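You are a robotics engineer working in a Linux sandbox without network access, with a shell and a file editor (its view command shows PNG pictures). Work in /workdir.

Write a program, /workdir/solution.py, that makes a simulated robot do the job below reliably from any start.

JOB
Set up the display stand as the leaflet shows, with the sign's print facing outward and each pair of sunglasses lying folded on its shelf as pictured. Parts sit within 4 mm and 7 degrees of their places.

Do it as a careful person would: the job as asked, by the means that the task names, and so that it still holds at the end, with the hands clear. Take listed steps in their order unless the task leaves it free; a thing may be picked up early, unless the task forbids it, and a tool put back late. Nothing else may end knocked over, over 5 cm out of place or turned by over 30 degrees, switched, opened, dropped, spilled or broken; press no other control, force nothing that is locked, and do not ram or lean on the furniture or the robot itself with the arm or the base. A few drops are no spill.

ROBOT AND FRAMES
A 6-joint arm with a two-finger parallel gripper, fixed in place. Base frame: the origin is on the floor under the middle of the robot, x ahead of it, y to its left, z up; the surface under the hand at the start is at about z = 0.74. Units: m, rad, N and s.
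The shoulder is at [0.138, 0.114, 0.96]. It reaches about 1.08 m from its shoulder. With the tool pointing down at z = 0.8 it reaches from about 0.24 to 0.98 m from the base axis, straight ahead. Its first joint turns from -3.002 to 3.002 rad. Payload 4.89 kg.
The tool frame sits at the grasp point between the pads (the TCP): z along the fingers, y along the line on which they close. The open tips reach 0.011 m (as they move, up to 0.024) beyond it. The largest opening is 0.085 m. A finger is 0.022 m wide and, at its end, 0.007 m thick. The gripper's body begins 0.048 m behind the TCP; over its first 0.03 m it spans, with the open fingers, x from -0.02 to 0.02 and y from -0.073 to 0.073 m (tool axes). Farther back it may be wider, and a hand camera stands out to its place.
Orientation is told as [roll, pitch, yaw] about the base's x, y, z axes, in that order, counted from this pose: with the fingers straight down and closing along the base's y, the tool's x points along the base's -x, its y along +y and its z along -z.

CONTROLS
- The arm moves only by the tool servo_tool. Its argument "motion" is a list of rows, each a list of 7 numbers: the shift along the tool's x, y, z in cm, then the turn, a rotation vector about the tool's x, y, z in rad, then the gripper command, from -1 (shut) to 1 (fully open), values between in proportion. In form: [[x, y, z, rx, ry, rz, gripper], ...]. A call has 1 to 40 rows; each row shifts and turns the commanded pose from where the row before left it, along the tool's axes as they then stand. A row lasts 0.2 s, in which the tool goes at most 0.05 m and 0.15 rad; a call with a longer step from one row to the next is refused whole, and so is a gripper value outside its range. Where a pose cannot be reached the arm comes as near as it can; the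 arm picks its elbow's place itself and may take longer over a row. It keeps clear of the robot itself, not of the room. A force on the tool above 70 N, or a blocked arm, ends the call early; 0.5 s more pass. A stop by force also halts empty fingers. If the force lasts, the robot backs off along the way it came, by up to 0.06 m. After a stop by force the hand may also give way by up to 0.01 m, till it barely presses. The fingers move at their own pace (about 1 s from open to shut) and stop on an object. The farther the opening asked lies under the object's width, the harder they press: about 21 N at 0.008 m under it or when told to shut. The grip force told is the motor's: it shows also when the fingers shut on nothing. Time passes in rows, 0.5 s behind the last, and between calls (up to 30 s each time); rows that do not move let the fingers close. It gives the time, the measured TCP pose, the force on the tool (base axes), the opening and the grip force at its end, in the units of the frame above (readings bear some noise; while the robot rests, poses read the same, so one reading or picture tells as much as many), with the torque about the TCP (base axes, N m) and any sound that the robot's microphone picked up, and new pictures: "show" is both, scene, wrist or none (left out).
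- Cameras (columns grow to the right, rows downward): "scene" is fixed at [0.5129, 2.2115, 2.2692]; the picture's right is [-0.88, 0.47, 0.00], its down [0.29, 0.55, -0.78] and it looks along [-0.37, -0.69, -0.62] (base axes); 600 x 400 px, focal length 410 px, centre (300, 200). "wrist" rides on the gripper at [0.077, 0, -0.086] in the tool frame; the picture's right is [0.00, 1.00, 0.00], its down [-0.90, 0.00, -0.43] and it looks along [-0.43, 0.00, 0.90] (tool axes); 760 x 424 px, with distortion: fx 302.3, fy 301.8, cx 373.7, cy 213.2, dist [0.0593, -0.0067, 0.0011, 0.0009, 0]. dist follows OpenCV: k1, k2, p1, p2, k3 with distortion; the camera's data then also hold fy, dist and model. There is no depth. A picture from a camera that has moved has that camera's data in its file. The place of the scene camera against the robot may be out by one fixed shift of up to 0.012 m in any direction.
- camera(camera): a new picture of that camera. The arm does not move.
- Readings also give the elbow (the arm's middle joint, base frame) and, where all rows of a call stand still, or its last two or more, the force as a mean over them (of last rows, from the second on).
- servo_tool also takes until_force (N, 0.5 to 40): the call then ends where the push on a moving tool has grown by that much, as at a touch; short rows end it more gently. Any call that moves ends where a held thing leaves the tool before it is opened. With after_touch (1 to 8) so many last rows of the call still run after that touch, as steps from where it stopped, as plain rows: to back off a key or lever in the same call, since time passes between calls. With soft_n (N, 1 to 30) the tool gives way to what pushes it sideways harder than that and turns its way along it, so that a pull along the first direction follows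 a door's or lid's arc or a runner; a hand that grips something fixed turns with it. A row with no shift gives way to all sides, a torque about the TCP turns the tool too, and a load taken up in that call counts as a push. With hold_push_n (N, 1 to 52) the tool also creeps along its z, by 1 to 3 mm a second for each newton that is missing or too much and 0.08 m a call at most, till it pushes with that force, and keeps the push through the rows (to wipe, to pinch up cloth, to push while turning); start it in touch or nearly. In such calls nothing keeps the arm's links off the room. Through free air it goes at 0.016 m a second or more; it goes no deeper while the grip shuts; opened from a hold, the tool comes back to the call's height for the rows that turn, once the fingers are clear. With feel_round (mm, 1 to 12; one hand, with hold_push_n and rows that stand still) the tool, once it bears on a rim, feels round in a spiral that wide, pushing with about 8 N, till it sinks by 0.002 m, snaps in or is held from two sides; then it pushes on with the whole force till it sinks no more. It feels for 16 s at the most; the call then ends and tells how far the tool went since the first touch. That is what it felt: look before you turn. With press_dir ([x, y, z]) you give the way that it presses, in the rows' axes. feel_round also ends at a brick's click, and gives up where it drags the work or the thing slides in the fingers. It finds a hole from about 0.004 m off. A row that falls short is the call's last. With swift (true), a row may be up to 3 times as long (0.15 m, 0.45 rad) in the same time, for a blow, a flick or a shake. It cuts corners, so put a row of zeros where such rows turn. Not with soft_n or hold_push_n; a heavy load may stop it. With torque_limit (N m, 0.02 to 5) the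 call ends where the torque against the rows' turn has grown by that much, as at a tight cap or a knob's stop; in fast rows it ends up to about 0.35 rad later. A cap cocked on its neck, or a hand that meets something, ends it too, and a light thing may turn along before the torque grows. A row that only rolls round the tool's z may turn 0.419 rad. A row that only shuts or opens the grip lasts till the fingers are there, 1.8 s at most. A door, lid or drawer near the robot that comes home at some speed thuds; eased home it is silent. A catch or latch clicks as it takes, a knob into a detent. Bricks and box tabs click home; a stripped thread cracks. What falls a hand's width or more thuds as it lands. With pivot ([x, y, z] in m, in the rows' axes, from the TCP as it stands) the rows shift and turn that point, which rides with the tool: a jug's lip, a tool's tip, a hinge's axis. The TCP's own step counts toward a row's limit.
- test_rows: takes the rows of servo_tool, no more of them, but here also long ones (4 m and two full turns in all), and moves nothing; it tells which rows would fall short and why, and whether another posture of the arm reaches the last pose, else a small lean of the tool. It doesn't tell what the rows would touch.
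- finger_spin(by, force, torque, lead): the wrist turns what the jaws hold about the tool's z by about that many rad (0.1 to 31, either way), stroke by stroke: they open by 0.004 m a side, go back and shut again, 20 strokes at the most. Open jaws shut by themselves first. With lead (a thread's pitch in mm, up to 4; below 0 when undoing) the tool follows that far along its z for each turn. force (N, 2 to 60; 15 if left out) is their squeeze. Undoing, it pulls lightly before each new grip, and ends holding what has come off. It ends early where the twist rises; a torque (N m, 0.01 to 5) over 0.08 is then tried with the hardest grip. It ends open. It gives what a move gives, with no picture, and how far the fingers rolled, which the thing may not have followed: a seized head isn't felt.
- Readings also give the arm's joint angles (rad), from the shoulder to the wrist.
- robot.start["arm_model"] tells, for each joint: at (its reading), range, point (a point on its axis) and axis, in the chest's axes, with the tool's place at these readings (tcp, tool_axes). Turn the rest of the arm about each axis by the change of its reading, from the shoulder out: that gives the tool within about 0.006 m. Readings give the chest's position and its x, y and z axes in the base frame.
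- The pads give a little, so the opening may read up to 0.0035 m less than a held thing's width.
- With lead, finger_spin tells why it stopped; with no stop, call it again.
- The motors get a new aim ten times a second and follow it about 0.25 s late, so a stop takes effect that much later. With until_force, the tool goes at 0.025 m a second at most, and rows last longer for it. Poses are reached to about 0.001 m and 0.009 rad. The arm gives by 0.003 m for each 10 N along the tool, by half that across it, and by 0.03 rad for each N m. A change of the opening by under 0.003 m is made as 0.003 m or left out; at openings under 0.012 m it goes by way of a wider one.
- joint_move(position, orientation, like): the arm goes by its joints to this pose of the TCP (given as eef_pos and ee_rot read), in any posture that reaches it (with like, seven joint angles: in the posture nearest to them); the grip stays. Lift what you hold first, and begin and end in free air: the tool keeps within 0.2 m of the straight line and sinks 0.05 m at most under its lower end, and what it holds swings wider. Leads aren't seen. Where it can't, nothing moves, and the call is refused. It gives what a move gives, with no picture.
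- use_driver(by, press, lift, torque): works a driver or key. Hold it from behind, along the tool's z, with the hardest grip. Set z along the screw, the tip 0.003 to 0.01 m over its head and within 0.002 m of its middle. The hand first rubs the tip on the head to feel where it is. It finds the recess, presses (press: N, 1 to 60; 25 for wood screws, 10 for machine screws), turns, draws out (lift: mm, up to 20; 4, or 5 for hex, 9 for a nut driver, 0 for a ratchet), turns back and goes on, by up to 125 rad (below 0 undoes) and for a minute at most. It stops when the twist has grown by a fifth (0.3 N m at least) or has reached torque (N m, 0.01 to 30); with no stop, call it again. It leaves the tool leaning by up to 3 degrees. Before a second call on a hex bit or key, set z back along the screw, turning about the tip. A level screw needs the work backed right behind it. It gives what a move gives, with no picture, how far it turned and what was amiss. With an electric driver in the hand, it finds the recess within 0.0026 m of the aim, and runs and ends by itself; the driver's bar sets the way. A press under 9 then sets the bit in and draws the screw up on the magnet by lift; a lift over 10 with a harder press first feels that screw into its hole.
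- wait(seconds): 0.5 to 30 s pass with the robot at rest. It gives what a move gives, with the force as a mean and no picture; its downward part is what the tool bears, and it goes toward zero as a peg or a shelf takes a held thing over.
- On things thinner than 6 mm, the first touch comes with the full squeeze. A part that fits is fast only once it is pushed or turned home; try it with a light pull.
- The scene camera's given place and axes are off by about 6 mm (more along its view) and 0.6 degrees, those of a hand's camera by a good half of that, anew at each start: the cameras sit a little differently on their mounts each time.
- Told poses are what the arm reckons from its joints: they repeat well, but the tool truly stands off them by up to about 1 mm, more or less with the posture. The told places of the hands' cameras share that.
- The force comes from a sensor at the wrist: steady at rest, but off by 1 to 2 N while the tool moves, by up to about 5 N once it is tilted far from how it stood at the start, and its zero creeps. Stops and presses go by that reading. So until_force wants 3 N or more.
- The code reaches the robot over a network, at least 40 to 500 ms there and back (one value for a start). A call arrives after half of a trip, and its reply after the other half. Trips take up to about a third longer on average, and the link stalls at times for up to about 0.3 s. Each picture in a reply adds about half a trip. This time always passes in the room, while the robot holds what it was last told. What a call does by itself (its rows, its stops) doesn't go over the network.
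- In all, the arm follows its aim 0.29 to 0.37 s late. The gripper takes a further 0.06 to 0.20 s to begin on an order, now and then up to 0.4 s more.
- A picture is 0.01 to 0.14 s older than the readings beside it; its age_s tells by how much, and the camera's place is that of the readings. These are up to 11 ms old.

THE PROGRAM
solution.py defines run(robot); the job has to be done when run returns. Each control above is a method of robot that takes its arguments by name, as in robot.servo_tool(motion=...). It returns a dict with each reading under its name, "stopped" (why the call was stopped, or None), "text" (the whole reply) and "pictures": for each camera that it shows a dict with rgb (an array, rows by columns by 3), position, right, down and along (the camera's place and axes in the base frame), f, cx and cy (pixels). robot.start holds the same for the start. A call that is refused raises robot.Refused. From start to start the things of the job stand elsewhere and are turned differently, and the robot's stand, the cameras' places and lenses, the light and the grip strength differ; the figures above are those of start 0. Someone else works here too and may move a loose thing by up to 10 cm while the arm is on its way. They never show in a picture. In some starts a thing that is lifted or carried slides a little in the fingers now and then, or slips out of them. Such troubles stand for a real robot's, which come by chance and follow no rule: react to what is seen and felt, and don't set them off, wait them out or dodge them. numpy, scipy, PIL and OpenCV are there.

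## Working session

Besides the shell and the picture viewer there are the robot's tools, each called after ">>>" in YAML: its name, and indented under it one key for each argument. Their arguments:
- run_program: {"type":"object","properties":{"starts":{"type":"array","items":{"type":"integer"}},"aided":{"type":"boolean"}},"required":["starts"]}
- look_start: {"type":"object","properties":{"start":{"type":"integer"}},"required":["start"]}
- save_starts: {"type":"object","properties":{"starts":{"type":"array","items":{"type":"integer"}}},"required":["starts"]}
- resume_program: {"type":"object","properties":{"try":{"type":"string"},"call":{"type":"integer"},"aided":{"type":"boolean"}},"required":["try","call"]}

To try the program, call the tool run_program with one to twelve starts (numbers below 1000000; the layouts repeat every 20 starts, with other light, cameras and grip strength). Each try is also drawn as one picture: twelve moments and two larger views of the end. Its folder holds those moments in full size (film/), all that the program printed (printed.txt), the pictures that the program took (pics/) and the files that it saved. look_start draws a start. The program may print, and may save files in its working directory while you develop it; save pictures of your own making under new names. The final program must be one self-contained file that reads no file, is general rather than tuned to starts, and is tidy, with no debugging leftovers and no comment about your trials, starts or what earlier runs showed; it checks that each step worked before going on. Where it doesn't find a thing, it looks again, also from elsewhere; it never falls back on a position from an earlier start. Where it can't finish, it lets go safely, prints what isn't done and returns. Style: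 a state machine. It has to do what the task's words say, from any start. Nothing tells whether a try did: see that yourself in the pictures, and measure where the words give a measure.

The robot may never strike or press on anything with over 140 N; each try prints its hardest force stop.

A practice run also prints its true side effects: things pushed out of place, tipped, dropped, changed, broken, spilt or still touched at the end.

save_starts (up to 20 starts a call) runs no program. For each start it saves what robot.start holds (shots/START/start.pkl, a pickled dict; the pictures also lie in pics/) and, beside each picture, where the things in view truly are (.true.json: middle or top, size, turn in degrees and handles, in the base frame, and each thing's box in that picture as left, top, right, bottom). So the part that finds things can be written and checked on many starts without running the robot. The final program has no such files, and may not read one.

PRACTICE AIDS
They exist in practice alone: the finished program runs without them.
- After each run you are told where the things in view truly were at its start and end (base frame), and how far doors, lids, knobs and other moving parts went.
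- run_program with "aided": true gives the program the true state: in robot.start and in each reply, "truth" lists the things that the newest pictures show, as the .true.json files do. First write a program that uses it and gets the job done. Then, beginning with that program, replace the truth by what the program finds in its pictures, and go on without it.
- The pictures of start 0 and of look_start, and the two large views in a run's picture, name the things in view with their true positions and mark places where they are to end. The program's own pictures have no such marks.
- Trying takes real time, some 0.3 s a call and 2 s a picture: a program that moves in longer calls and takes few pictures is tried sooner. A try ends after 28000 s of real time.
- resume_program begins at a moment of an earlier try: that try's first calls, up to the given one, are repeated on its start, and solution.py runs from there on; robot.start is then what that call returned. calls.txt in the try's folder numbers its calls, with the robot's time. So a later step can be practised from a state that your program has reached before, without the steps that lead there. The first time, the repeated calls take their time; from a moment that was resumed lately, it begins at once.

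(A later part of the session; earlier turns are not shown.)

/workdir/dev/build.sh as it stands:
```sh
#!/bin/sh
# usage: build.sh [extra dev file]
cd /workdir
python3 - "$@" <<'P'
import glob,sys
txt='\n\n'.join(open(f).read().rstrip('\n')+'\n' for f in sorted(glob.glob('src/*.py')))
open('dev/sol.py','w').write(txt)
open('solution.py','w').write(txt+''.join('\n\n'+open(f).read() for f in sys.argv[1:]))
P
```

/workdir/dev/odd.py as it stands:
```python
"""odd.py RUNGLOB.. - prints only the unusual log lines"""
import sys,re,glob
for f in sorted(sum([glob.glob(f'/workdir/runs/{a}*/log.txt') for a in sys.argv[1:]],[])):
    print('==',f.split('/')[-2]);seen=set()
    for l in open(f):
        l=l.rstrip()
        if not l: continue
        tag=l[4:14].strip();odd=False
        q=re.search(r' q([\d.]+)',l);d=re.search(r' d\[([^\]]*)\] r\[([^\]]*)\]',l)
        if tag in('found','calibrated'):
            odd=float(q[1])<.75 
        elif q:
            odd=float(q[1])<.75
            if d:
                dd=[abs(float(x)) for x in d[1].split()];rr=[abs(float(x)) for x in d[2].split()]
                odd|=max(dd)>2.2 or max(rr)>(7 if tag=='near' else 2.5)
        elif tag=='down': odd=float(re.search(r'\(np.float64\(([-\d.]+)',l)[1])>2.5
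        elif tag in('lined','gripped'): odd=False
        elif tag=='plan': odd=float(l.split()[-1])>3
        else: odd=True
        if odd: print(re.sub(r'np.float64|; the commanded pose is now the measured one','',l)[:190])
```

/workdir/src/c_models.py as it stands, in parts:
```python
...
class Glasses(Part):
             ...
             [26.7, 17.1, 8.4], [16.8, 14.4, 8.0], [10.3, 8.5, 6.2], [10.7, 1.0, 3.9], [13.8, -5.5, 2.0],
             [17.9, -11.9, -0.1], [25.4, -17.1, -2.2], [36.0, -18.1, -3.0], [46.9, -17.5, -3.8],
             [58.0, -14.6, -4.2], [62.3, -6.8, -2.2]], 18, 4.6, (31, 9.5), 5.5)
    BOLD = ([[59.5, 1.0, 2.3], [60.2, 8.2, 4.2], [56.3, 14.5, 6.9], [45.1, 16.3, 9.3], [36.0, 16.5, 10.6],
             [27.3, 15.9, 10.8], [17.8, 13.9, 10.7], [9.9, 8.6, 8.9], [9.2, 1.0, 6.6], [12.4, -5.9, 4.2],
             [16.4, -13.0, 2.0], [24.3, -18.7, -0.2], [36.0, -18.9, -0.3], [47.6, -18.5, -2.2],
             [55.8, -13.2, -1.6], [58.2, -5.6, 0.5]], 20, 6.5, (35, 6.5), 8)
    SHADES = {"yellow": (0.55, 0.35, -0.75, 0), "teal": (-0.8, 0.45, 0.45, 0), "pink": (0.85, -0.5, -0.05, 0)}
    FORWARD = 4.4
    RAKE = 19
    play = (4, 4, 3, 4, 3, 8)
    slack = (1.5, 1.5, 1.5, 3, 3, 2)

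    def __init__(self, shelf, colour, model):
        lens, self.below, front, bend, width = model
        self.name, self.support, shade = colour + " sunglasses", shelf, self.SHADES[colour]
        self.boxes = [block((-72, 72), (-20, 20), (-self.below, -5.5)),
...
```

>>> run_program:
  starts: [55,57,58,59,60,61,62,63]
  aided: true

```text
start 55: the program ran to its end; ended at 564 s after 231 calls; force stops 0; side effects: none; picture: runs/053_start55/film.png
truly, at the start (base frame, m): walnut display base middle [0.383, -0.364, 0.754], turned -47.0 degrees; short brass post middle [0.615, -0.05, 0.77], turned -133.0 degrees; white display shelf middle [0.53, -0.141, 0.756], turned -133.0 degrees; yellow sunglasses middle [0.283, -0.611, 0.763], turned -133.0 degrees; medium brass post middle [0.676, -0.106, 0.787], turned -133.0 degrees; white display shelf middle [0.591, -0.198, 0.756], turned -133.0 degrees; teal sunglasses middle [0.224, -0.554, 0.765], turned -134.0 degrees; tall brass post middle [0.737, -0.163, 0.805], turned -133.0 degrees; white display shelf middle [0.652, -0.254, 0.756], turned -133.0 degrees; pink sunglasses middle [0.163, -0.497, 0.763], turned -133.0 degrees; black name sign middle [0.14, -0.642, 0.776], turned 136.0 degrees; teal sunglasses inner arm middle [0.236, -0.556, 0.752], turned to -0.0 degrees (shut 0.0, open 86.0); sample tray middle [0.203, -0.576, 0.749], turned -134.0 degrees; pink sunglasses inner arm middle [0.173, -0.501, 0.752], turned to -0.0 degrees (shut 0.0, open 86.0)
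truly, at the end (base frame, m): walnut display base middle [0.384, -0.364, 0.754], turned -47.0 degrees; white display shelf middle [0.309, -0.358, 0.794], turned 133.0 degrees; yellow sunglasses middle [0.306, -0.362, 0.82], turned -47.0 degrees; white display shelf middle [0.425, -0.402, 0.829], turned 133.0 degrees; teal sunglasses middle [0.421, -0.406, 0.857], turned -46.0 degrees; tall brass post middle [0.388, -0.284, 0.808], turned -137.0 degrees; white display shelf middle [0.388, -0.284, 0.864], turned 133.0 degrees; pink sunglasses middle [0.385, -0.288, 0.89], turned -47.0 degrees; black name sign middle [0.384, -0.455, 0.779], turned -47.0 degrees; pink sunglasses inner arm middle [0.39, -0.279, 0.879], turned to -0.0 degrees (shut 0.0, open 86.0); pink sunglasses outer arm middle [0.394, -0.284, 0.875], turned to 0.7 degrees (shut 0.0, open 86.0); teal sunglasses inner arm middle [0.424, -0.394, 0.844], turned to -0.0 degrees (shut 0.0, open 86.0); teal sunglasses outer arm middle [0.434, -0.405, 0.84], turned to -0.0 degrees (shut 0.0, open 86.0); yellow sunglasses inner arm middle [0.311, -0.353, 0.809], turned to -0.0 degrees (shut 0.0, open 86.0); yellow sunglasses outer arm middle [0.316, -0.358, 0.805], turned to 0.7 degrees (shut 0.0, open 86.0); post tray middle [0.612, -0.176, 0.751], turned -133.0 degrees
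truly, parts that move: teal sunglasses inner arm turns from 0 (shut) to 86 (open) degrees: -0 at the start, -0 to 0.4 on the way, -0 at the end; pink sunglasses inner arm turns from 0 (shut) to 86 (open) degrees: -0 at the start, -0 to 0.1 on the way, -0 at the end; teal sunglasses outer arm turns from 0 (shut) to 86 (open) degrees: -0 at the start, -0 to 0.4 on the way, -0 at the end; yellow sunglasses outer arm turns from 0 (shut) to 86 (open) degrees: 0.7 at the start, 0.4 to 1.1 on the way, 0.7 at the end; pink sunglasses outer arm turns from 0 (shut) to 86 (open) degrees: 0.7 at the start, -0 to 1.1 on the way, 0.7 at the end; yellow sunglasses inner arm turns from 0 (shut) to 86 (open) degrees: -0 at the start, -0 to 0.1 on the way, -0 at the end

start 57: the program ran to its end; ended at 569 s after 231 calls; force stops 0; side effects: none; picture: runs/053_start57/film.png
truly, at the start (base frame, m): walnut display base middle [0.454, -0.312, 0.754], turned 51.0 degrees; short brass post middle [0.637, 0.028, 0.77], turned -137.0 degrees; white display shelf middle [0.546, -0.057, 0.756], turned -137.0 degrees; yellow sunglasses middle [0.277, -0.554, 0.763], turned -138.0 degrees; medium brass post middle [0.694, -0.032, 0.787], turned -137.0 degrees; white display shelf middle [0.603, -0.118, 0.756], turned -137.0 degrees; teal sunglasses middle [0.223, -0.492, 0.765], turned -139.0 degrees; tall brass post middle [0.751, -0.093, 0.805], turned -137.0 degrees; white display shelf middle [0.659, -0.178, 0.756], turned -137.0 degrees; pink sunglasses middle [0.167, -0.43, 0.763], turned -138.0 degrees; black name sign middle [0.131, -0.573, 0.776], turned 131.0 degrees; teal sunglasses inner arm middle [0.235, -0.495, 0.752], turned to -0.0 degrees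 (shut 0.0, open 86.0); teal sunglasses outer arm middle [0.223, -0.505, 0.748], turned to -0.0 degrees (shut 0.0, open 86.0); display leaflet middle [0.608, -0.511, 0.873], turned -133.0 degrees; yellow sunglasses inner arm middle [0.286, -0.56, 0.752], turned to -0.0 degrees (shut 0.0, open 86.0); post tray middle [0.625, -0.097, 0.751], turned -137.0 degrees
truly, at the end (base frame, m): walnut display base middle [0.454, -0.311, 0.754], turned 51.0 degrees; white display shelf middle [0.457, -0.386, 0.794], turned 51.0 degrees; yellow sunglasses middle [0.461, -0.389, 0.82], turned 51.0 degrees; white display shelf middle [0.486, -0.265, 0.829], turned 52.0 degrees; teal sunglasses middle [0.491, -0.27, 0.857], turned 52.0 degrees; white display shelf middle [0.373, -0.318, 0.864], turned -129.0 degrees; pink sunglasses middle [0.377, -0.32, 0.89], turned 51.0 degrees; black name sign middle [0.544, -0.299, 0.779], turned 51.0 degrees; teal sunglasses inner arm middle [0.478, -0.269, 0.844], turned to -0.0 degrees (shut 0.0, open 86.0); pink sunglasses inner arm middle [0.367, -0.317, 0.879], turned to -0.0 degrees (shut 0.0, open 86.0); teal sunglasses outer arm middle [0.488, -0.258, 0.84], turned to -0.0 degrees (shut 0.0, open 86.0); yellow sunglasses inner arm middle [0.451, -0.386, 0.809], turned to -0.0 degrees (shut 0.0, open 86.0); yellow sunglasses outer arm middle [0.456, -0.381, 0.805], turned to 0.7 degrees (shut 0.0, open 86.0); display leaflet middle [0.608, -0.511, 0.873], turned -133.0 degrees; post tray middle [0.625, -0.097, 0.751], turned -137.0 degrees
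truly, parts that move: teal sunglasses inner arm turns from 0 (shut) to 86 (open) degrees: -0 at the start, -0 to 0.3 on the way, -0 at the end; teal sunglasses outer arm turns from 0 (shut) to 86 (open) degrees: -0 at the start, -0 to 0.3 on the way, -0 at the end; yellow sunglasses inner arm turns from 0 (shut) to 86 (open) degrees: -0 at the start, -0 to 0.1 on the way, -0 at the end; yellow sunglasses outer arm turns from 0 (shut) to 86 (open) degrees: 0.7 at the start, 0.5 to 1.2 on the way, 0.7 at the end; pink sunglasses inner arm turns from 0 (shut) to 86 (open) degrees: -0 at the start, -0 to 0.1 on the way, -0 at the end; pink sunglasses outer arm turns from 0 (shut) to 86 (open) degrees: 0.7 at the start, 0.7 to 0.7 on the way, 0.7 at the end

start 58: the program ran to its end; ended at 513 s after 230 calls; force stops 0; side effects: none; picture: runs/053_start58/film.png
truly, at the start (base frame, m): walnut display base middle [0.467, -0.357, 0.754], turned -135.0 degrees; white display shelf middle [0.574, -0.085, 0.756], turned -141.0 degrees; yellow sunglasses middle [0.299, -0.619, 0.763], turned -144.0 degrees; medium brass post middle [0.724, -0.07, 0.787], turned -141.0 degrees; white display shelf middle [0.64, -0.135, 0.756], turned -132.0 degrees; teal sunglasses middle [0.251, -0.553, 0.765], turned -144.0 degrees; tall brass post middle [0.776, -0.134, 0.805], turned -141.0 degrees; white display shelf middle [0.679, -0.213, 0.756], turned -141.0 degrees; pink sunglasses middle [0.202, -0.485, 0.763], turned -144.0 degrees; black name sign middle [0.152, -0.624, 0.776], turned 126.0 degrees; post tray middle [0.65, -0.13, 0.751], turned -141.0 degrees; display leaflet middle [0.707, -0.499, 0.873], turned -143.0 degrees
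truly, at the end (base frame, m): walnut display base middle [0.467, -0.356, 0.754], turned -135.0 degrees; white display shelf middle [0.471, -0.281, 0.794], turned 45.0 degrees; yellow sunglasses middle [0.467, -0.278, 0.82], turned -135.0 degrees; white display shelf middle [0.547, -0.358, 0.864], turned 43.0 degrees; teal sunglasses middle [0.427, -0.395, 0.857], turned -135.0 degrees; tall brass post middle [0.547, -0.358, 0.808], turned -135.0 degrees; white display shelf middle [0.43, -0.399, 0.829], turned 45.0 degrees; pink sunglasses middle [0.544, -0.354, 0.89], turned -137.0 degrees; black name sign middle [0.376, -0.36, 0.779], turned -135.0 degrees; pink sunglasses outer arm middle [0.548, -0.363, 0.875], turned to 0.7 degrees (shut 0.0, open 86.0); teal sunglasses inner arm middle [0.439, -0.397, 0.844], turned to -0.0 degrees (shut 0.0, open 86.0); teal sunglasses outer arm middle [0.428, -0.407, 0.84], turned to -0.0 degrees (shut 0.0, open 86.0); yellow sunglasses inner arm middle [0.477, -0.282, 0.809], turned to -0.0 degrees (shut 0.0, open 86.0); yellow sunglasses outer arm middle [0.472, -0.287, 0.805], turned to 0.7 degrees (shut 0.0, open 86.0); display leaflet middle [0.707, -0.499, 0.873], turned -143.0 degrees; post tray middle [0.65, -0.13, 0.751], turned -141.0 degrees
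truly, parts that move: teal sunglasses outer arm turns from 0 (shut) to 86 (open) degrees: -0 at the start, -0 to 0.3 on the way, -0 at the end; teal sunglasses inner arm turns from 0 (shut) to 86 (open) degrees: -0 at the start, -0 to 0.3 on the way, -0 at the end; pink sunglasses outer arm turns from 0 (shut) to 86 (open) degrees: 0.7 at the start, 0.6 to 1.2 on the way, 0.7 at the end; yellow sunglasses inner arm turns from 0 (shut) to 86 (open) degrees: -0 at the start, -0 to 0.1 on the way, -0 at the end; yellow sunglasses outer arm turns from 0 (shut) to 86 (open) degrees: 0.7 at the start, 0.5 to 1.1 on the way, 0.7 at the end; pink sunglasses inner arm turns from 0 (shut) to 86 (open) degrees: -0 at the start, -0 to 0.1 on the way, -0 at the end

start 59: the program ran to its end; ended at 553 s after 230 calls; force stops 0; side effects: none; picture: runs/053_start59/film.png
truly, at the start (base frame, m): walnut display base middle [0.512, -0.241, 0.754], turned 128.0 degrees; short brass post middle [0.765, 0.089, 0.77], turned -138.0 degrees; white display shelf middle [0.672, 0.006, 0.756], turned -138.0 degrees; yellow sunglasses middle [0.404, -0.484, 0.763], turned -141.0 degrees; medium brass post middle [0.82, 0.028, 0.787], turned -138.0 degrees; white display shelf middle [0.711, -0.081, 0.756], turned 32.0 degrees; teal sunglasses middle [0.353, -0.419, 0.765], turned -142.0 degrees; tall brass post middle [0.876, -0.034, 0.805], turned -138.0 degrees; white display shelf middle [0.783, -0.117, 0.756], turned -138.0 degrees; pink sunglasses middle [0.301, -0.354, 0.763], turned -141.0 degrees; black name sign middle [0.258, -0.495, 0.776], turned 128.0 degrees; teal sunglasses inner arm middle [0.366, -0.422, 0.752], turned to -0.0 degrees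 (shut 0.0, open 86.0); teal sunglasses outer arm middle [0.353, -0.432, 0.748], turned to -0.0 degrees (shut 0.0, open 86.0); sample tray middle [0.33, -0.438, 0.749], turned -142.0 degrees; pink sunglasses inner arm middle [0.31, -0.359, 0.752], turned to -0.0 degrees (shut 0.0, open 86.0); pink sunglasses outer arm middle [0.305, -0.363, 0.748], turned to 0.7 degrees (shut 0.0, open 86.0)
truly, at the end (base frame, m): walnut display base middle [0.513, -0.241, 0.754], turned 129.0 degrees; white display shelf middle [0.587, -0.253, 0.794], turned 128.0 degrees; yellow sunglasses middle [0.59, -0.25, 0.82], turned 129.0 degrees; white display shelf middle [0.475, -0.199, 0.829], turned -51.0 degrees; teal sunglasses middle [0.477, -0.197, 0.857], turned 128.0 degrees; tall brass post middle [0.502, -0.32, 0.808], turned -141.0 degrees; white display shelf middle [0.502, -0.321, 0.864], turned 129.0 degrees; pink sunglasses middle [0.507, -0.318, 0.89], turned 129.0 degrees; black name sign middle [0.52, -0.151, 0.779], turned 129.0 degrees; teal sunglasses inner arm middle [0.474, -0.209, 0.844], turned to -0.0 degrees (shut 0.0, open 86.0); pink sunglasses inner arm middle [0.501, -0.327, 0.879], turned to -0.0 degrees (shut 0.0, open 86.0); pink sunglasses outer arm middle [0.498, -0.322, 0.875], turned to 0.7 degrees (shut 0.0, open 86.0); teal sunglasses outer arm middle [0.465, -0.196, 0.84], turned to -0.0 degrees (shut 0.0, open 86.0); yellow sunglasses inner arm middle [0.585, -0.259, 0.809], turned to -0.0 degrees (shut 0.0, open 86.0); post tray middle [0.75, -0.036, 0.751], turned -138.0 degrees; display leaflet middle [0.821, -0.398, 0.873], turned -144.0 degrees
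truly, parts that move: teal sunglasses inner arm turns from 0 (shut) to 86 (open) degrees: -0 at the start, -0 to 0.3 on the way, -0 at the end; teal sunglasses outer arm turns from 0 (shut) to 86 (open) degrees: -0 at the start, -0 to 0.3 on the way, -0 at the end; pink sunglasses inner arm turns from 0 (shut) to 86 (open) degrees: -0 at the start, -0 to 0.1 on the way, -0 at the end; pink sunglasses outer arm turns from 0 (shut) to 86 (open) degrees: 0.7 at the start, 0.7 to 0.7 on the way, 0.7 at the end; yellow sunglasses outer arm turns from 0 (shut) to 86 (open) degrees: 0.7 at the start, 0.6 to 1.2 on the way, 0.7 at the end; yellow sunglasses inner arm turns from 0 (shut) to 86 (open) degrees: -0 at the start, -0 to -0 on the way, -0 at the end; brown sample box right side turns from 90 (shut) to 0 (open) degrees: 0 at the start, 0 to 0 on the way, 0 at the end

start 60: the program ran to its end; ended at 583 s after 230 calls; force stops 0; side effects: none; picture: runs/053_start60/film.png
truly, at the start (base frame, m): walnut display base middle [0.514, -0.316, 0.754], turned 52.0 degrees; white display shelf middle [0.645, -0.09, 0.756], turned -136.0 degrees; yellow sunglasses middle [0.394, -0.578, 0.763], turned -131.0 degrees; white display shelf middle [0.702, -0.15, 0.756], turned -136.0 degrees; teal sunglasses middle [0.332, -0.523, 0.765], turned -131.0 degrees; tall brass post middle [0.85, -0.124, 0.805], turned -136.0 degrees; white display shelf middle [0.76, -0.211, 0.756], turned -136.0 degrees; pink sunglasses middle [0.269, -0.468, 0.763], turned -131.0 degrees; black name sign middle [0.252, -0.615, 0.776], turned 139.0 degrees; teal sunglasses inner arm middle [0.345, -0.524, 0.752], turned to -0.0 degrees (shut 0.0, open 86.0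); teal sunglasses outer arm middle [0.334, -0.535, 0.748], turned to -0.0 degrees (shut 0.0, open 86.0); sample tray middle [0.312, -0.546, 0.749], turned -131.0 degrees; yellow sunglasses inner arm middle [0.404, -0.582, 0.752], turned to -0.0 degrees (shut 0.0, open 86.0); yellow sunglasses outer arm middle [0.399, -0.586, 0.748], turned to 0.7 degrees (shut 0.0, open 86.0)
truly, at the end (base frame, m): walnut display base middle [0.515, -0.314, 0.754], turned 52.0 degrees; white display shelf middle [0.519, -0.389, 0.794], turned 52.0 degrees; yellow sunglasses middle [0.523, -0.392, 0.82], turned 52.0 degrees; white display shelf middle [0.546, -0.268, 0.829], turned 52.0 degrees; teal sunglasses middle [0.55, -0.271, 0.857], turned 52.0 degrees; white display shelf middle [0.434, -0.323, 0.864], turned 52.0 degrees; pink sunglasses middle [0.438, -0.326, 0.89], turned 53.0 degrees; black name sign middle [0.604, -0.301, 0.779], turned 52.0 degrees; teal sunglasses inner arm middle [0.538, -0.271, 0.844], turned to -0.0 degrees (shut 0.0, open 86.0); pink sunglasses inner arm middle [0.428, -0.323, 0.879], turned to -0.0 degrees (shut 0.0, open 86.0); teal sunglasses outer arm middle [0.548, -0.259, 0.84], turned to -0.0 degrees (shut 0.0, open 86.0); yellow sunglasses inner arm middle [0.513, -0.389, 0.809], turned to -0.0 degrees (shut 0.0, open 86.0); yellow sunglasses outer arm middle [0.518, -0.384, 0.805], turned to 0.7 degrees (shut 0.0, open 86.0); post tray middle [0.724, -0.13, 0.751], turned -136.0 degrees; display leaflet middle [0.755, -0.533, 0.873], turned -132.0 degrees
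truly, parts that move: teal sunglasses inner arm turns from 0 (shut) to 86 (open) degrees: -0 at the start, -0 to 0.3 on the way, -0 at the end; teal sunglasses outer arm turns from 0 (shut) to 86 (open) degrees: -0 at the start, -0 to 0.3 on the way, -0 at the end; yellow sunglasses inner arm turns from 0 (shut) to 86 (open) degrees: -0 at the start, -0 to 0.1 on the way, -0 at the end; yellow sunglasses outer arm turns from 0 (shut) to 86 (open) degrees: 0.7 at the start, 0.3 to 1.2 on the way, 0.7 at the end; pink sunglasses inner arm turns from 0 (shut) to 86 (open) degrees: -0 at the start, -0 to 0.1 on the way, -0 at the end; pink sunglasses outer arm turns from 0 (shut) to 86 (open) degrees: 0.7 at the start, 0.7 to 0.7 on the way, 0.7 at the end

start 61: the program ran to its end; ended at 493 s after 231 calls; force stops 0; side effects: none; picture: runs/053_start61/film.png
truly, at the start (base frame, m): walnut display base middle [0.521, -0.223, 0.754], turned 126.0 degrees; short brass post middle [0.734, 0.069, 0.77], turned -134.0 degrees; white display shelf middle [0.647, -0.02, 0.756], turned -134.0 degrees; yellow sunglasses middle [0.363, -0.536, 0.763], turned -145.0 degrees; medium brass post middle [0.794, 0.012, 0.787], turned -134.0 degrees; white display shelf middle [0.707, -0.078, 0.756], turned -134.0 degrees; teal sunglasses middle [0.317, -0.469, 0.765], turned -145.0 degrees; tall brass post middle [0.853, -0.046, 0.805], turned -134.0 degrees; white display shelf middle [0.766, -0.136, 0.756], turned -134.0 degrees; pink sunglasses middle [0.269, -0.4, 0.763], turned -145.0 degrees; black name sign middle [0.216, -0.538, 0.776], turned 125.0 degrees; display leaflet middle [0.693, -0.513, 0.873], turned -137.0 degrees; teal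 sunglasses inner arm middle [0.329, -0.473, 0.752], turned to -0.0 degrees (shut 0.0, open 86.0); teal sunglasses outer arm middle [0.316, -0.481, 0.748], turned to -0.0 degrees (shut 0.0, open 86.0); yellow sunglasses outer arm middle [0.366, -0.546, 0.748], turned to 0.7 degrees (shut 0.0, open 86.0); sample tray middle [0.292, -0.486, 0.749], turned -145.0 degrees
truly, at the end (base frame, m): walnut display base middle [0.52, -0.223, 0.754], turned 126.0 degrees; white display shelf middle [0.594, -0.238, 0.794], turned 125.0 degrees; yellow sunglasses middle [0.597, -0.235, 0.82], turned 124.0 degrees; white display shelf middle [0.484, -0.18, 0.829], turned 126.0 degrees; teal sunglasses middle [0.488, -0.177, 0.857], turned 126.0 degrees; tall brass post middle [0.507, -0.302, 0.808], turned -144.0 degrees; white display shelf middle [0.507, -0.302, 0.864], turned 126.0 degrees; pink sunglasses middle [0.511, -0.298, 0.89], turned 127.0 degrees; black name sign middle [0.532, -0.133, 0.779], turned 126.0 degrees; teal sunglasses inner arm middle [0.484, -0.189, 0.844], turned to -0.0 degrees (shut 0.0, open 86.0); pink sunglasses inner arm middle [0.505, -0.307, 0.879], turned to -0.0 degrees (shut 0.0, open 86.0); teal sunglasses outer arm middle [0.475, -0.176, 0.84], turned to -0.0 degrees (shut 0.0, open 86.0); pink sunglasses outer arm middle [0.501, -0.302, 0.875], turned to 0.7 degrees (shut 0.0, open 86.0); yellow sunglasses inner arm middle [0.591, -0.244, 0.809], turned to -0.0 degrees (shut 0.0, open 86.0); post tray middle [0.727, -0.057, 0.751], turned -134.0 degrees; display leaflet middle [0.693, -0.513, 0.873], turned -137.0 degrees
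truly, parts that move: teal sunglasses inner arm turns from 0 (shut) to 86 (open) degrees: -0 at the start, -0 to 0.3 on the way, -0 at the end; teal sunglasses outer arm turns from 0 (shut) to 86 (open) degrees: -0 at the start, -0 to 0.3 on the way, -0 at the end; yellow sunglasses outer arm turns from 0 (shut) to 86 (open) degrees: 0.7 at the start, 0.5 to 1.3 on the way, 0.7 at the end; pink sunglasses inner arm turns from 0 (shut) to 86 (open) degrees: -0 at the start, -0 to 0.1 on the way, -0 at the end; pink sunglasses outer arm turns from 0 (shut) to 86 (open) degrees: 0.7 at the start, 0.7 to 0.7 on the way, 0.7 at the end; yellow sunglasses inner arm turns from 0 (shut) to 86 (open) degrees: -0 at the start, -0 to 0.1 on the way, -0 at the end

start 62: the program ran to its end; ended at 514 s after 231 calls; force stops 0; side effects: none; picture: runs/053_start62/film.png
truly, at the start (base frame, m): walnut display base middle [0.503, -0.185, 0.754], turned 14.0 degrees; white display shelf middle [0.631, 0.042, 0.756], turned -157.0 degrees; yellow sunglasses middle [0.376, -0.458, 0.763], turned -134.0 degrees; medium brass post middle [0.788, 0.068, 0.787], turned -135.0 degrees; white display shelf middle [0.699, -0.021, 0.756], turned -135.0 degrees; teal sunglasses middle [0.318, -0.4, 0.765], turned -134.0 degrees; tall brass post middle [0.846, 0.009, 0.805], turned -135.0 degrees; white display shelf middle [0.758, -0.079, 0.756], turned -135.0 degrees; pink sunglasses middle [0.258, -0.342, 0.763], turned -134.0 degrees; black name sign middle [0.233, -0.487, 0.776], turned 136.0 degrees; teal sunglasses inner arm middle [0.33, -0.402, 0.752], turned to -0.0 degrees (shut 0.0, open 86.0); pink sunglasses inner arm middle [0.267, -0.346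, 0.752], turned to -0.0 degrees (shut 0.0, open 86.0); sample tray middle [0.297, -0.421, 0.749], turned -134.0 degrees; yellow sunglasses outer arm middle [0.381, -0.466, 0.748], turned to 0.7 degrees (shut 0.0, open 86.0); display leaflet middle [0.698, -0.418, 0.873], turned -144.0 degrees
truly, at the end (base frame, m): walnut display base middle [0.503, -0.184, 0.754], turned 14.0 degrees; white display shelf middle [0.46, -0.246, 0.794], turned -166.0 degrees; yellow sunglasses middle [0.462, -0.252, 0.82], turned 14.0 degrees; white display shelf middle [0.556, -0.167, 0.829], turned -166.0 degrees; teal sunglasses middle [0.558, -0.172, 0.857], turned 14.0 degrees; white display shelf middle [0.435, -0.141, 0.864], turned -166.0 degrees; pink sunglasses middle [0.437, -0.146, 0.89], turned 13.0 degrees; black name sign middle [0.583, -0.229, 0.779], turned 14.0 degrees; pink sunglasses inner arm middle [0.431, -0.137, 0.879], turned to -0.0 degrees (shut 0.0, open 86.0); pink sunglasses outer arm middle [0.438, -0.136, 0.875], turned to 0.6 degrees (shut 0.0, open 86.0); teal sunglasses inner arm middle [0.548, -0.164, 0.844], turned to -0.0 degrees (shut 0.0, open 86.0); teal sunglasses outer arm middle [0.563, -0.161, 0.84], turned to -0.0 degrees (shut 0.0, open 86.0); yellow sunglasses inner arm middle [0.456, -0.243, 0.809], turned to -0.0 degrees (shut 0.0, open 86.0); yellow sunglasses outer arm middle [0.462, -0.242, 0.805], turned to 0.7 degrees (shut 0.0, open 86.0); post tray middle [0.721, 0.001, 0.751], turned -135.0 degrees; display leaflet middle [0.698, -0.418, 0.873], turned -144.0 degrees
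truly, parts that move: teal sunglasses inner arm turns from 0 (shut) to 86 (open) degrees: -0 at the start, -0 to 0.3 on the way, -0 at the end; pink sunglasses inner arm turns from 0 (shut) to 86 (open) degrees: -0 at the start, -0 to 0.1 on the way, -0 at the end; yellow sunglasses outer arm turns from 0 (shut) to 86 (open) degrees: 0.7 at the start, 0.6 to 1.1 on the way, 0.7 at the end; yellow sunglasses inner arm turns from 0 (shut) to 86 (open) degrees: -0 at the start, -0 to 0.1 on the way, -0 at the end; teal sunglasses outer arm turns from 0 (shut) to 86 (open) degrees: -0 at the start, -0 to 0.3 on the way, -0 at the end; pink sunglasses outer arm turns from 0 (shut) to 86 (open) degrees: 0.7 at the start, 0 to 1.1 on the way, 0.6 at the end

start 63: the program ran to its end; ended at 532 s after 249 calls; force stops 0; side effects: none; picture: runs/053_start63/film.png
truly, at the start (base frame, m): walnut display base middle [0.447, 0.128, 0.754], turned -119.0 degrees; white display shelf middle [0.375, 0.407, 0.756], turned -96.0 degrees; yellow sunglasses middle [0.534, -0.155, 0.763], turned -98.0 degrees; medium brass post middle [0.472, 0.523, 0.787], turned -96.0 degrees; white display shelf middle [0.458, 0.398, 0.756], turned -96.0 degrees; teal sunglasses middle [0.453, -0.143, 0.765], turned -98.0 degrees; tall brass post middle [0.554, 0.513, 0.805], turned -96.0 degrees; white display shelf middle [0.54, 0.389, 0.756], turned -96.0 degrees; pink sunglasses middle [0.37, -0.131, 0.763], turned -98.0 degrees; black name sign middle [0.435, -0.264, 0.776], turned 172.0 degrees; display leaflet middle [0.749, 0.071, 0.873], turned -97.0 degrees; teal sunglasses inner arm middle [0.464, -0.137, 0.752], turned to -0.0 degrees (shut 0.0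, open 86.0); yellow sunglasses outer arm middle [0.543, -0.159, 0.748], turned to 0.7 degrees (shut 0.0, open 86.0); teal sunglasses outer arm middle [0.461, -0.152, 0.748], turned to -0.0 degrees (shut 0.0, open 86.0); sample tray middle [0.448, -0.172, 0.749], turned -98.0 degrees; post tray middle [0.461, 0.428, 0.751], turned -96.0 degrees
truly, at the end (base frame, m): walnut display base middle [0.447, 0.129, 0.754], turned -120.0 degrees; white display shelf middle [0.431, 0.203, 0.794], turned -119.0 degrees; yellow sunglasses middle [0.428, 0.205, 0.82], turned -119.0 degrees; white display shelf middle [0.423, 0.079, 0.829], turned -119.0 degrees; teal sunglasses middle [0.419, 0.081, 0.857], turned -119.0 degrees; tall brass post middle [0.525, 0.15, 0.808], turned -119.0 degrees; white display shelf middle [0.525, 0.15, 0.864], turned -119.0 degrees; pink sunglasses middle [0.522, 0.152, 0.89], turned -119.0 degrees; black name sign middle [0.36, 0.102, 0.779], turned -120.0 degrees; pink sunglasses inner arm middle [0.532, 0.15, 0.879], turned to -0.0 degrees (shut 0.0, open 86.0); pink sunglasses outer arm middle [0.529, 0.145, 0.875], turned to 0.7 degrees (shut 0.0, open 86.0); teal sunglasses inner arm middle [0.431, 0.083, 0.844], turned to -0.0 degrees (shut 0.0, open 86.0); teal sunglasses outer arm middle [0.423, 0.07, 0.84], turned to -0.0 degrees (shut 0.0, open 86.0); yellow sunglasses inner arm middle [0.438, 0.203, 0.809], turned to -0.0 degrees (shut 0.0, open 86.0); post tray middle [0.461, 0.428, 0.751], turned -96.0 degrees; display leaflet middle [0.749, 0.071, 0.873], turned -97.0 degrees
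truly, parts that move: teal sunglasses inner arm turns from 0 (shut) to 86 (open) degrees: -0 at the start, -0 to 0.2 on the way, -0 at the end; yellow sunglasses outer arm turns from 0 (shut) to 86 (open) degrees: 0.7 at the start, 0.7 to 1.1 on the way, 0.7 at the end; teal sunglasses outer arm turns from 0 (shut) to 86 (open) degrees: -0 at the start, -0 to 0.2 on the way, -0 at the end; pink sunglasses inner arm turns from 0 (shut) to 86 (open) degrees: -0 at the start, -0 to 0.1 on the way, -0 at the end; pink sunglasses outer arm turns from 0 (shut) to 86 (open) degrees: 0.7 at the start, 0.7 to 0.7 on the way, 0.7 at the end; yellow sunglasses inner arm turns from 0 (shut) to 86 (open) degrees: -0 at the start, -0 to 0.1 on the way, -0 at the end
```

```bash
cd /workdir; python3 dev/ev.py 053; python3 dev/odd.py 053 | cut -c1-160; cat dev/ev.py; ls runs/053_start63
```

```text
053_start55 | y  1.3 -1.2 z+0 a+0 t1 | t -0.0 -1.1 z+0 a+1 t0 | p  1.1 -0.9 z+0 a+0 t1 | sign 0.6 -0.1 z+0 a+0
053_start57 | y -0.2 -0.0 z+0 a+0 t1 | t -0.9 -2.5 z+0 a+1 t0 | p  0.5  0.7 z+0 a+0 t1 | sign -0.0 -0.4 z+0 a+0
053_start58 | y  0.8 -0.7 z+0 a+0 t1 | t -0.1 -0.2 z+0 a+0 t0 | p  0.1 -0.5 z+0 a-2 t1 | sign 1.2 0.5 z+0 a+0
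053_start59 | y  0.5  0.3 z+0 a+0 t1 | t  0.8  0.8 z+0 a-1 t0 | p -0.1 -0.4 z+0 a+0 t1 | sign -0.5 -0.1 z+0 a+0
053_start60 | y -0.5  0.2 z+0 a+0 t1 | t -0.6 -0.6 z+0 a+0 t0 | p -0.9 -0.2 z+0 a+1 t1 | sign -1.0 -0.1 z+0 a+0
053_start61 | y  1.0 -0.7 z+0 a-2 t1 | t  0.0 -0.6 z+0 a+0 t0 | p  0.6 -2.1 z+0 a+1 t1 | sign -0.2 -0.6 z+0 a+0
053_start62 | y -0.2 -1.6 z+0 a+0 t1 | t  0.3 -1.2 z+0 a+0 t0 | p  1.2 -0.7 z+0 a-1 t1 | sign 0.7 -1.0 z+0 a+0
053_start63 | y -0.3  0.0 z+0 a+1 t1 | t -0.4  0.3 z+0 a+1 t0 | p -1.4 -0.0 z+0 a+1 t1 | sign 0.9 0.2 z+0 a+0
== 053_start55
  3 base?      base     q1.00 s1.00 d[-4.5  1.9  3.1] r[ 0.3 -0.2  1.5] E[0.9 1.9 3.1] 0 t0
 27 leaflet    leaflet  q0.88 s0.57 d[-3.2  3.3  1.5] r[ 0.   0.  -1.4] E[   0.5  -92.9 -131.5] -0 t0
 30 near       short pos q1.00 s0.50 d[-0.6 -2.5 -0.1] r[0. 0. 0.] E[ 0.1  1.6 -1.8] 0 t0
== 053_start57
  3 base?      base     q0.98 s1.00 d[-3.1  0.9 -0.6] r[-0.1 -0.  -1.1] E[-2.7 -4.6 -0.6] -0 t0
 27 leaflet    leaflet  q0.82 s0.63 d[-4.4  4.7  1.1] r[ 0.   0.  -0.9] E[   0.7  -93.  -131.9] 0 t0
 27 found      teal sung q0.66 s1.00 at [ 0.2223 -0.4932  0.765 ] yaw -137.8 E[ 1.3  0.4 -0. ] 1 t0 merit 0.56 slant 0
 27 found      medium po q0.73 s0.58 at [ 0.6943 -0.033   0.7871] yaw -136.8 E[0.5 0.9 0.1] 0 t0 merit 0.73 slant 0
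 27 found      short pos q0.62 s0.50 at [0.6369 0.0282 0.7697] yaw -136.8 merit 0.62 slant 0
 59 held       medium po q0.71 s0.44 d[0.5 0.2 0. ] r[-0.1  1.1 -0.1] E[ 0.1  0.3 -0.2] 1 t0
104 held       sign     q0.78 s0.67 d[-0.1 -0.1  2.3] r[0.1 1.3 0.1] E[-0.6 -1.1  2.2] 0 t1
104   wide     sign     q1.00 s0.72 d[-0.  -0.1  4.5] r[ 0.1 -1.   0.1] E[-0.6 -1.1 -0.1] 0 t1
125 held       sh-short  q0.95 s0.56 d[-0.  -0.1  4.3] r[ 0.2 -2.  -0. ] E[0.8 0.1 2.8] -0 t0
161 stand      base     q0.70 s0.18 d[-0.9  0.4  0.3] r[0.  0.  0.4] E[-1.   0.7  1.1] 0 t0
180 held       yellow su q0.96 s0.70 d[-0.2  0.2 -0.1] r[-3.3  0.4 -0.1] E[-0.   0.1  0.5] 0 t3
180 stand      base     q0.73 s0.14 d[ 0.   0.3 -0.5] r[ 0.   0.  -0.4] E[-0.8 -0.1  0.7] -0 t0
198 held       teal sung q0.77 s0.55 d[ 0.2 -1.3 -0.1] r[ 2.7 -0.2 -0.5] E[0.2 0.4 1.5] -0 t2
214 held       pink sung q0.91 s0.67 d[-0.1 -0.3 -0.2] r[ 2.6 -1.3 -0.3] E[1.3 0.2 2. ] -0 t1
== 053_start58
 27 leaflet    leaflet  q0.87 s0.58 d[0.7 4.5 1.3] r[0.  0.  0.5] E[   0.3  -93.2 -131.7] -1 t0
142 held       sh-medium q0.78 s0.70 d[-0.1  0.1  5.1] r[-0.1 -1.6  0.2] E[0.1 0.4 2.8] 0 t1
142   wide     sh-medium q0.90 s0.72 d[0.1 0.2 7.6] r[-0.3  0.   0.1] E[-0.2  0.5  0.2] 0 t1
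162 down       sh-tall p ((2.8), [-0.3, 0.6, 1.6], True)
163 down       sh-tall p ((2.7), [-0.3, 0.3, 1.4], True)
197 held       teal sung q0.71 s0.55 d[-0.2 -0.9  0.1] r[ 1.2 -0.3 -0.5] E[0.1 0.7 1.4] 0 t1
197   wide     teal sung q0.74 s0.59 d[ 0.  -1.3 -0.2] r[ 2.4 -0.2 -0.1] E[0.4 1.1 1.7] -0 t1
215 held       pink sung q0.98 s0.67 d[-0.3  1.4 -0. ] r[-6.5  2.  -1.2] E[-0.4  0.5  0. ] 0 t5
220 placed     pink sung q1.00 s1.00 d[-0.9 -0.7  0.7] r[ 0.3  1.1 -2.6] E[-0.8  0.   0. ] -0 t1
== 053_start59
  3 base?      base     q1.00 s0.97 d[-2.9 -3.2  5.9] r[ 0.2 -0.   0.4] E[-1.4 -2.9  5.8] 0 t0
 27 leaflet    leaflet  q0.87 s0.45 d[-6.2  0.1  1.8] r[0.  0.  0.2] E[   1.7  -92.7 -131.2] 0 t0
 27 found      short pos q0.72 s0.50 at [0.7659 0.0883 0.7691] yaw -138.0 merit 0.72 slant 0
132 near       sh-medium q0.94 s0.71 d[ 0.5 -0.4 -2.6] r[0.  0.  0.1] E[ 0.1 -2.7 -2.8] -0 t0
== 053_start60
 27 leaflet    leaflet  q0.87 s0.42 d[ 0.4 -4.2  1.5] r[0.  0.  0.2] E[  -0.2  -92.7 -131.5] 0 t0
 27 found      post tray q0.72 s0.88 at [ 0.7227 -0.1301  0.7401] yaw -136.1 E[  1.   -0.8 -10.9] -0 t0
 66 down       medium po ((17.3), [-0.9, -0.5, -2.0], True)
== 053_start61
  3 base?      base     q0.99 s0.96 d[-2.9 -2.   5.9] r[ 0.  -0.1 -1.8] E[-0.7  2.   5.9] 0 t0
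 27 leaflet    leaflet  q0.91 s0.33 d[-10.5   3.7   2.3] r[0.  0.  0.9] E[   0.4  -93.2 -130.7] -0 t0
 27 found      post tray q0.66 s0.95 at [ 0.7263 -0.058   0.7398] yaw -133.9 E[  1.3   0.2 -11.2] 0 t0
103 held       sign     q0.68 s0.68 d[0.2 0.1 3.4] r[-0.   1.6  0.3] E[-0.9  0.4  2.2] -1 t1
103   wide     sign     q1.00 s0.73 d[0.7 0.  7.7] r[ 0.1 -3.4  0.3] E[-0.9 -0.1 -2.2] -1 t1
108 down       sign     ((3.4), [1.1, -0.2, -0.6], True)
109 down       sign     ((2.7), [0.6, 0.3, -0.3], True)
161   wide     sh-tall p q0.95 s0.56 d[-0.  -0.   3.3] r[0.1 0.2 0.3] E[ 1.4  0.2 -0.3] 0 t0
180 held       yellow su q0.88 s0.66 d[-0.3  0.8 -1.1] r[-7.3  0.9 -0.8] E[-0.1  0.1  0.3] 0 t5
== 053_start62
  3 base?      base     q0.99 s1.00 d[ 0.1  1.1 -2.8] r[ 0.1 -0.1 -1.9] E[ 1.5  1.5 -2.8] 0 t0
 27 leaflet    leaflet  q0.89 s0.45 d[-1.7 -3.2  2.6] r[0. 0. 0.] E[   0.5  -93.9 -130.4] 0 t0
179 stand      base     q0.73 s0.14 d[ 0.1  0.1 -0.6] r[0.  0.  0.3] E[0.4 0.6 0.9] -0 t0
== 053_start63
  3 base?      base     q1.00 s1.00 d[ 0.   0.1 -4.8] r[0.5 0.  0.6] E[-3.6 -1.9 -4.9] -0 t0
 68 down       medium po ((18.2), [-0.8, -0.1, 1.0], True)
 69 down       medium po ((18.1), [-0.5, -0.6, 0.5], True)
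 70 !! stopped in row 4: it sank and bears again, or is held from two sides
 70 felt       medium po ([0.0001, 0.0008, -0.018], True)
121 near       sh-short  q0.41 s1.00 d[-0.1 -0.   0.3] r[ 0.  0. -0.] E[-27.2   9.9  -0.6] -1 t0
"""ev.py RUNGLOB - end errors from the recorded truth (aided runs)"""
import sys,glob,pickle,numpy as np
H={'short':(-56,-50,.794,'yellow',.820),'medium':(56,4,.829,'teal',.857),'tall':(-56,58,.864,'pink',.890)}
for f in sorted(sum([glob.glob(f'/workdir/runs/{a}*/rec.pkl') for a in sys.argv[1:]],[])):
    s,R=pickle.load(open(f,'rb'));T={};sh=[]
    for n,k,r in R[-14:]:
        for t in r.get('truth') or []:
            if 'shelf' in t['name'] and 'display' in t['name']: sh.append(t)
            else: T[t['name']]=t
    if 'walnut display base' not in T: continue
    b=T['walnut display base'];a=np.radians(b['yaw']);Rm=np.array([[np.cos(a),np.sin(a)],[-np.sin(a),np.cos(a)]])
    loc=lambda t:Rm@(np.array(t['centre'])-b['centre'])[:2]*1000
    dy=lambda t,p=360:(t['yaw']-b['yaw']+p/2)%p-p/2
    out=f.split('/')[-2]
    for n,(x,y,z,c,zg) in H.items():
        g=T.get(c+' sunglasses')
        if g: e=loc(g)-(x,y-4.5);out+=' | %s %4.1f %4.1f z%+.0f a%+.0f t%d'%(c[0],*e,(g['centre'][2]-zg)*1000,dy(g),g['tilt'])
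    g=T.get('black name sign')
    if g: out+=' | sign %.1f %.1f z%+.0f a%+.0f'%(*(loc(g)-(66,-62)),(g['centre'][2]-.779)*1000,dy(g))
    print(out)
calls.txt
film
film.png
log.txt
pics
printed.txt
rec.pkl
solution.py
```

```bash
cd /workdir && python3 dev/ev.py 026 053 > /tmp/ev.txt; python3 dev/ev.py 036 040 043 >> /tmp/ev.txt; python3 - <<'E'
import re,numpy as np
D={c:[] for c in 'ytp'}
for l in open('/tmp/ev.txt'):
    for c,x,y,z,a in re.findall(r'\| ([ytp]) +([-\d.]+) +([-\d.]+) z([+-]\d+) a([+-]\d+)',l):
        if abs(int(z))<3 and abs(float(x))<8: D[c].append((float(x),float(y),int(a)))
for c,v in D.items():
    v=np.array(v);print(c,len(v),'mean',v.mean(0).round(2),'sd',v.std(0).round(2),'max r',np.sort(np.hypot(v[:,0],v[:,1]))[-4:].round(1))
E
grep -E "teal|pink" runs/053_start57/log.txt | cut -c1-130 | tail -22
```

```text
y 24 mean [ 0.35 -0.56 -0.17] sd [0.86 0.75 0.62] max r [1.8 2.2 2.5 2.6]
t 27 mean [-0.03 -0.4   0.26] sd [0.68 0.83 0.52] max r [1.6 1.6 1.9 2.7]
p 23 mean [ 0.3  -0.39 -0.04] sd [1.03 0.75 0.86] max r [2.1 2.2 2.3 2.5]
 27 found      pink sung q0.88 s1.00 at [ 0.1668 -0.4301  0.763 ] yaw -137.9 E[ 0.2 -0.1 -0. ] 0 t1 merit 0.79 slant 0
185 plan       teal sung None 0.8
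188 near       teal sung q1.00 s0.67 d[ 0.2 -0.  -0. ] r[ 0.   0.  -1.2] E[ 1.2  0.5 -0.1] 0 t0 
190 near       teal sung q0.98 s1.00 d[-0.4  0.2  0.6] r[-0.  -0.   0.2] E[1.3 0.2 0.5] 0 t0 
192 between    teal sung q0.94 s1.00 d[ 0. -0.  0.] r[0. 0. 0.] E[1.3 0.2 0.6] 0 t0 
193 gripped    teal sung (0.0404, 24.9, [0.1, -0.3, 3.0])
196 held       teal sung q0.83 s0.55 d[-0.  -1.1 -0.1] r[ 2.4 -0.4 -0.7] E[1.3 0.9 1.5] 0 t0 
198 held       teal sung q0.77 s0.55 d[ 0.2 -1.3 -0.1] r[ 2.7 -0.2 -0.5] E[0.2 0.4 1.5] -0 t2 
198   wide     teal sung q0.77 s0.55 d[ 0.2 -1.3  0.1] r[ 1.9 -0.2 -0.7] E[0.2 0.4 1.4] -0 t2 
200 down       teal sung (np.float64(-0.2), [0.5, 0.2, 2.9], False)
203 placed     teal sung q1.00 s1.00 d[-0.7 -2.  -0.9] r[ 1.7 -0.   0.5] E[-0.4  0.3 -0.4] -1 t0 
203 plan       pink sung None 0.7
206 near       pink sung q0.95 s0.69 d[-0.4 -0.4  0.3] r[ 0.  -0.  -0.6] E[ 0.7 -0.   0.3] -1 t1 
208 near       pink sung q0.94 s1.00 d[-0.2 -0.   0.8] r[-0.  -0.   0.2] E[ 0.9 -0.2  1. ] -0 t1 
210 between    pink sung q0.89 s1.00 d[-0.  -0.1  0.2] r[-0. -0.  0.] E[ 1.  -0.1  1.2] -0 t1 
211 gripped    pink sung (0.0413, 25.0, [-0.7, -1.1, 0.0])
214 held       pink sung q0.91 s0.67 d[-0.1 -0.3 -0.2] r[ 2.6 -1.3 -0.3] E[1.3 0.2 2. ] -0 t1 
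216 held       pink sung q0.98 s0.67 d[-0.7  0.1  0.7] r[ 0.6 -1.9 -0.4] E[-0.5 -0.5  1. ] 0 t3 
218 down       pink sung (np.float64(0.6), [0.4, 0.7, 1.2], False)
221 placed     pink sung q1.00 s1.00 d[-0.1  0.4  0.2] r[1.  0.4 0.4] E[-0.6 -0.1  0.3] 0 t1 
230 final      teal sung q0.95 s1.00 d[-0.3 -2.  -1. ] r[1.7 0.  0.6] E[-0.5  0.1 -0.5] -0 t0 
230 final      pink sung q0.96 s1.00 d[0.2 0.7 0.1] r[1.  0.4 0.5] E[-0.9  0.   0.2] 0 t1 
```

```bash
cd /workdir && sed -i 's/FORWARD = 4.4/FORWARD = 4.0/' src/c_models.py && cat dev/cfg.py dev/drop.py
```

```text
SEED = 5
CHANCE = dict(Post=0.4, Sign=0.4, Shelf=0.3, Glasses=0.35)
SHARE = (0.1, 0.95)
CAP = dict(seek=10, approach=13, survey=2)
# dev only: lets parts fall on the way to the stand, to practise the recovery
_Job, _call = Job, Tap.__getattr__
ARMED = []
def _getattr(self, name):
    call = _call(self, name)
    def dropping(**kw):
        if ARMED and name == 'servo_tool' and len(kw['motion']) > 5:
            share, width = ARMED.pop()
            k = max(1, int(share * (len(kw['motion']) - 2)))
            g = min(1.0, 2 * (width + 0.012) / MAX_OPENING - 1)
            rows = kw['motion'][:k] + [r[:6] + [g] for r in kw['motion'][k:k + 2]]
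            call(motion=rows)
            call(motion=[[0] * 6 + [g]] * 2)
            r = dict(call(motion=[[0] * 6 + [-1]]))
            LOG.append('%3d DROP       at row %d of %d %s' % (len(REC), k, len(kw['motion']), r['eef_pos']))
            r['stopped'] = 'dropped'
            return r
        return call(**kw)
    return dropping
Tap.__getattr__ = _getattr

class Job(_Job):
    def __init__(self, robot):
        super().__init__(robot)
        self.rng = np.random.default_rng(SEED + int(abs(robot.start['eef_pos'][0]) * 1e4))
        self.skipped = []
    def solids(self, *but):
        return super().solids(*but) + [b for p in self.skipped if p not in but for b in p.solids()]
    def bring(self):
        kind = type(self.part).__name__
        if self.may_try('drop', 1) and self.rng.random() < CHANCE.get(kind, 0):
            ARMED.append((self.rng.uniform(*SHARE), self.grip.width))
        return super().bring()
    def give_up(self):
        LOG.append('%3d GAVE UP    %s %s' % (len(REC), self.part and self.part.name, {k[0]: v for k, v in self.tries.items() if k[1] is self.part}))
        if self.held():
            self.set_down()
        if self.part is None:
            return None
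        out = [p for p in self.parts if self.part in (p, p.support, p.support and p.support.support)]
        self.skipped += out
        for name in ('parts', 'posts', 'shelves', 'glasses'):
            setattr(self, name, [p for p in getattr(self, name) if p not in out])
        return self.choose
    def may_try(self, step, limit):
        return super().may_try(step, min(limit, CAP.get(step, 99)))
```

```bash
cd /workdir && cat > dev/cfg.py <<'E'
SEED = 11
CHANCE = dict(Post=0.3, Sign=0.3, Shelf=0.3, Glasses=0.35)
SHARE = (0.1, 0.95)
CAP = dict(seek=10, approach=13, search=4)
E
dev/build.sh dev/harness.py dev/cfg.py dev/drop.py
```

```text
(no output)
```

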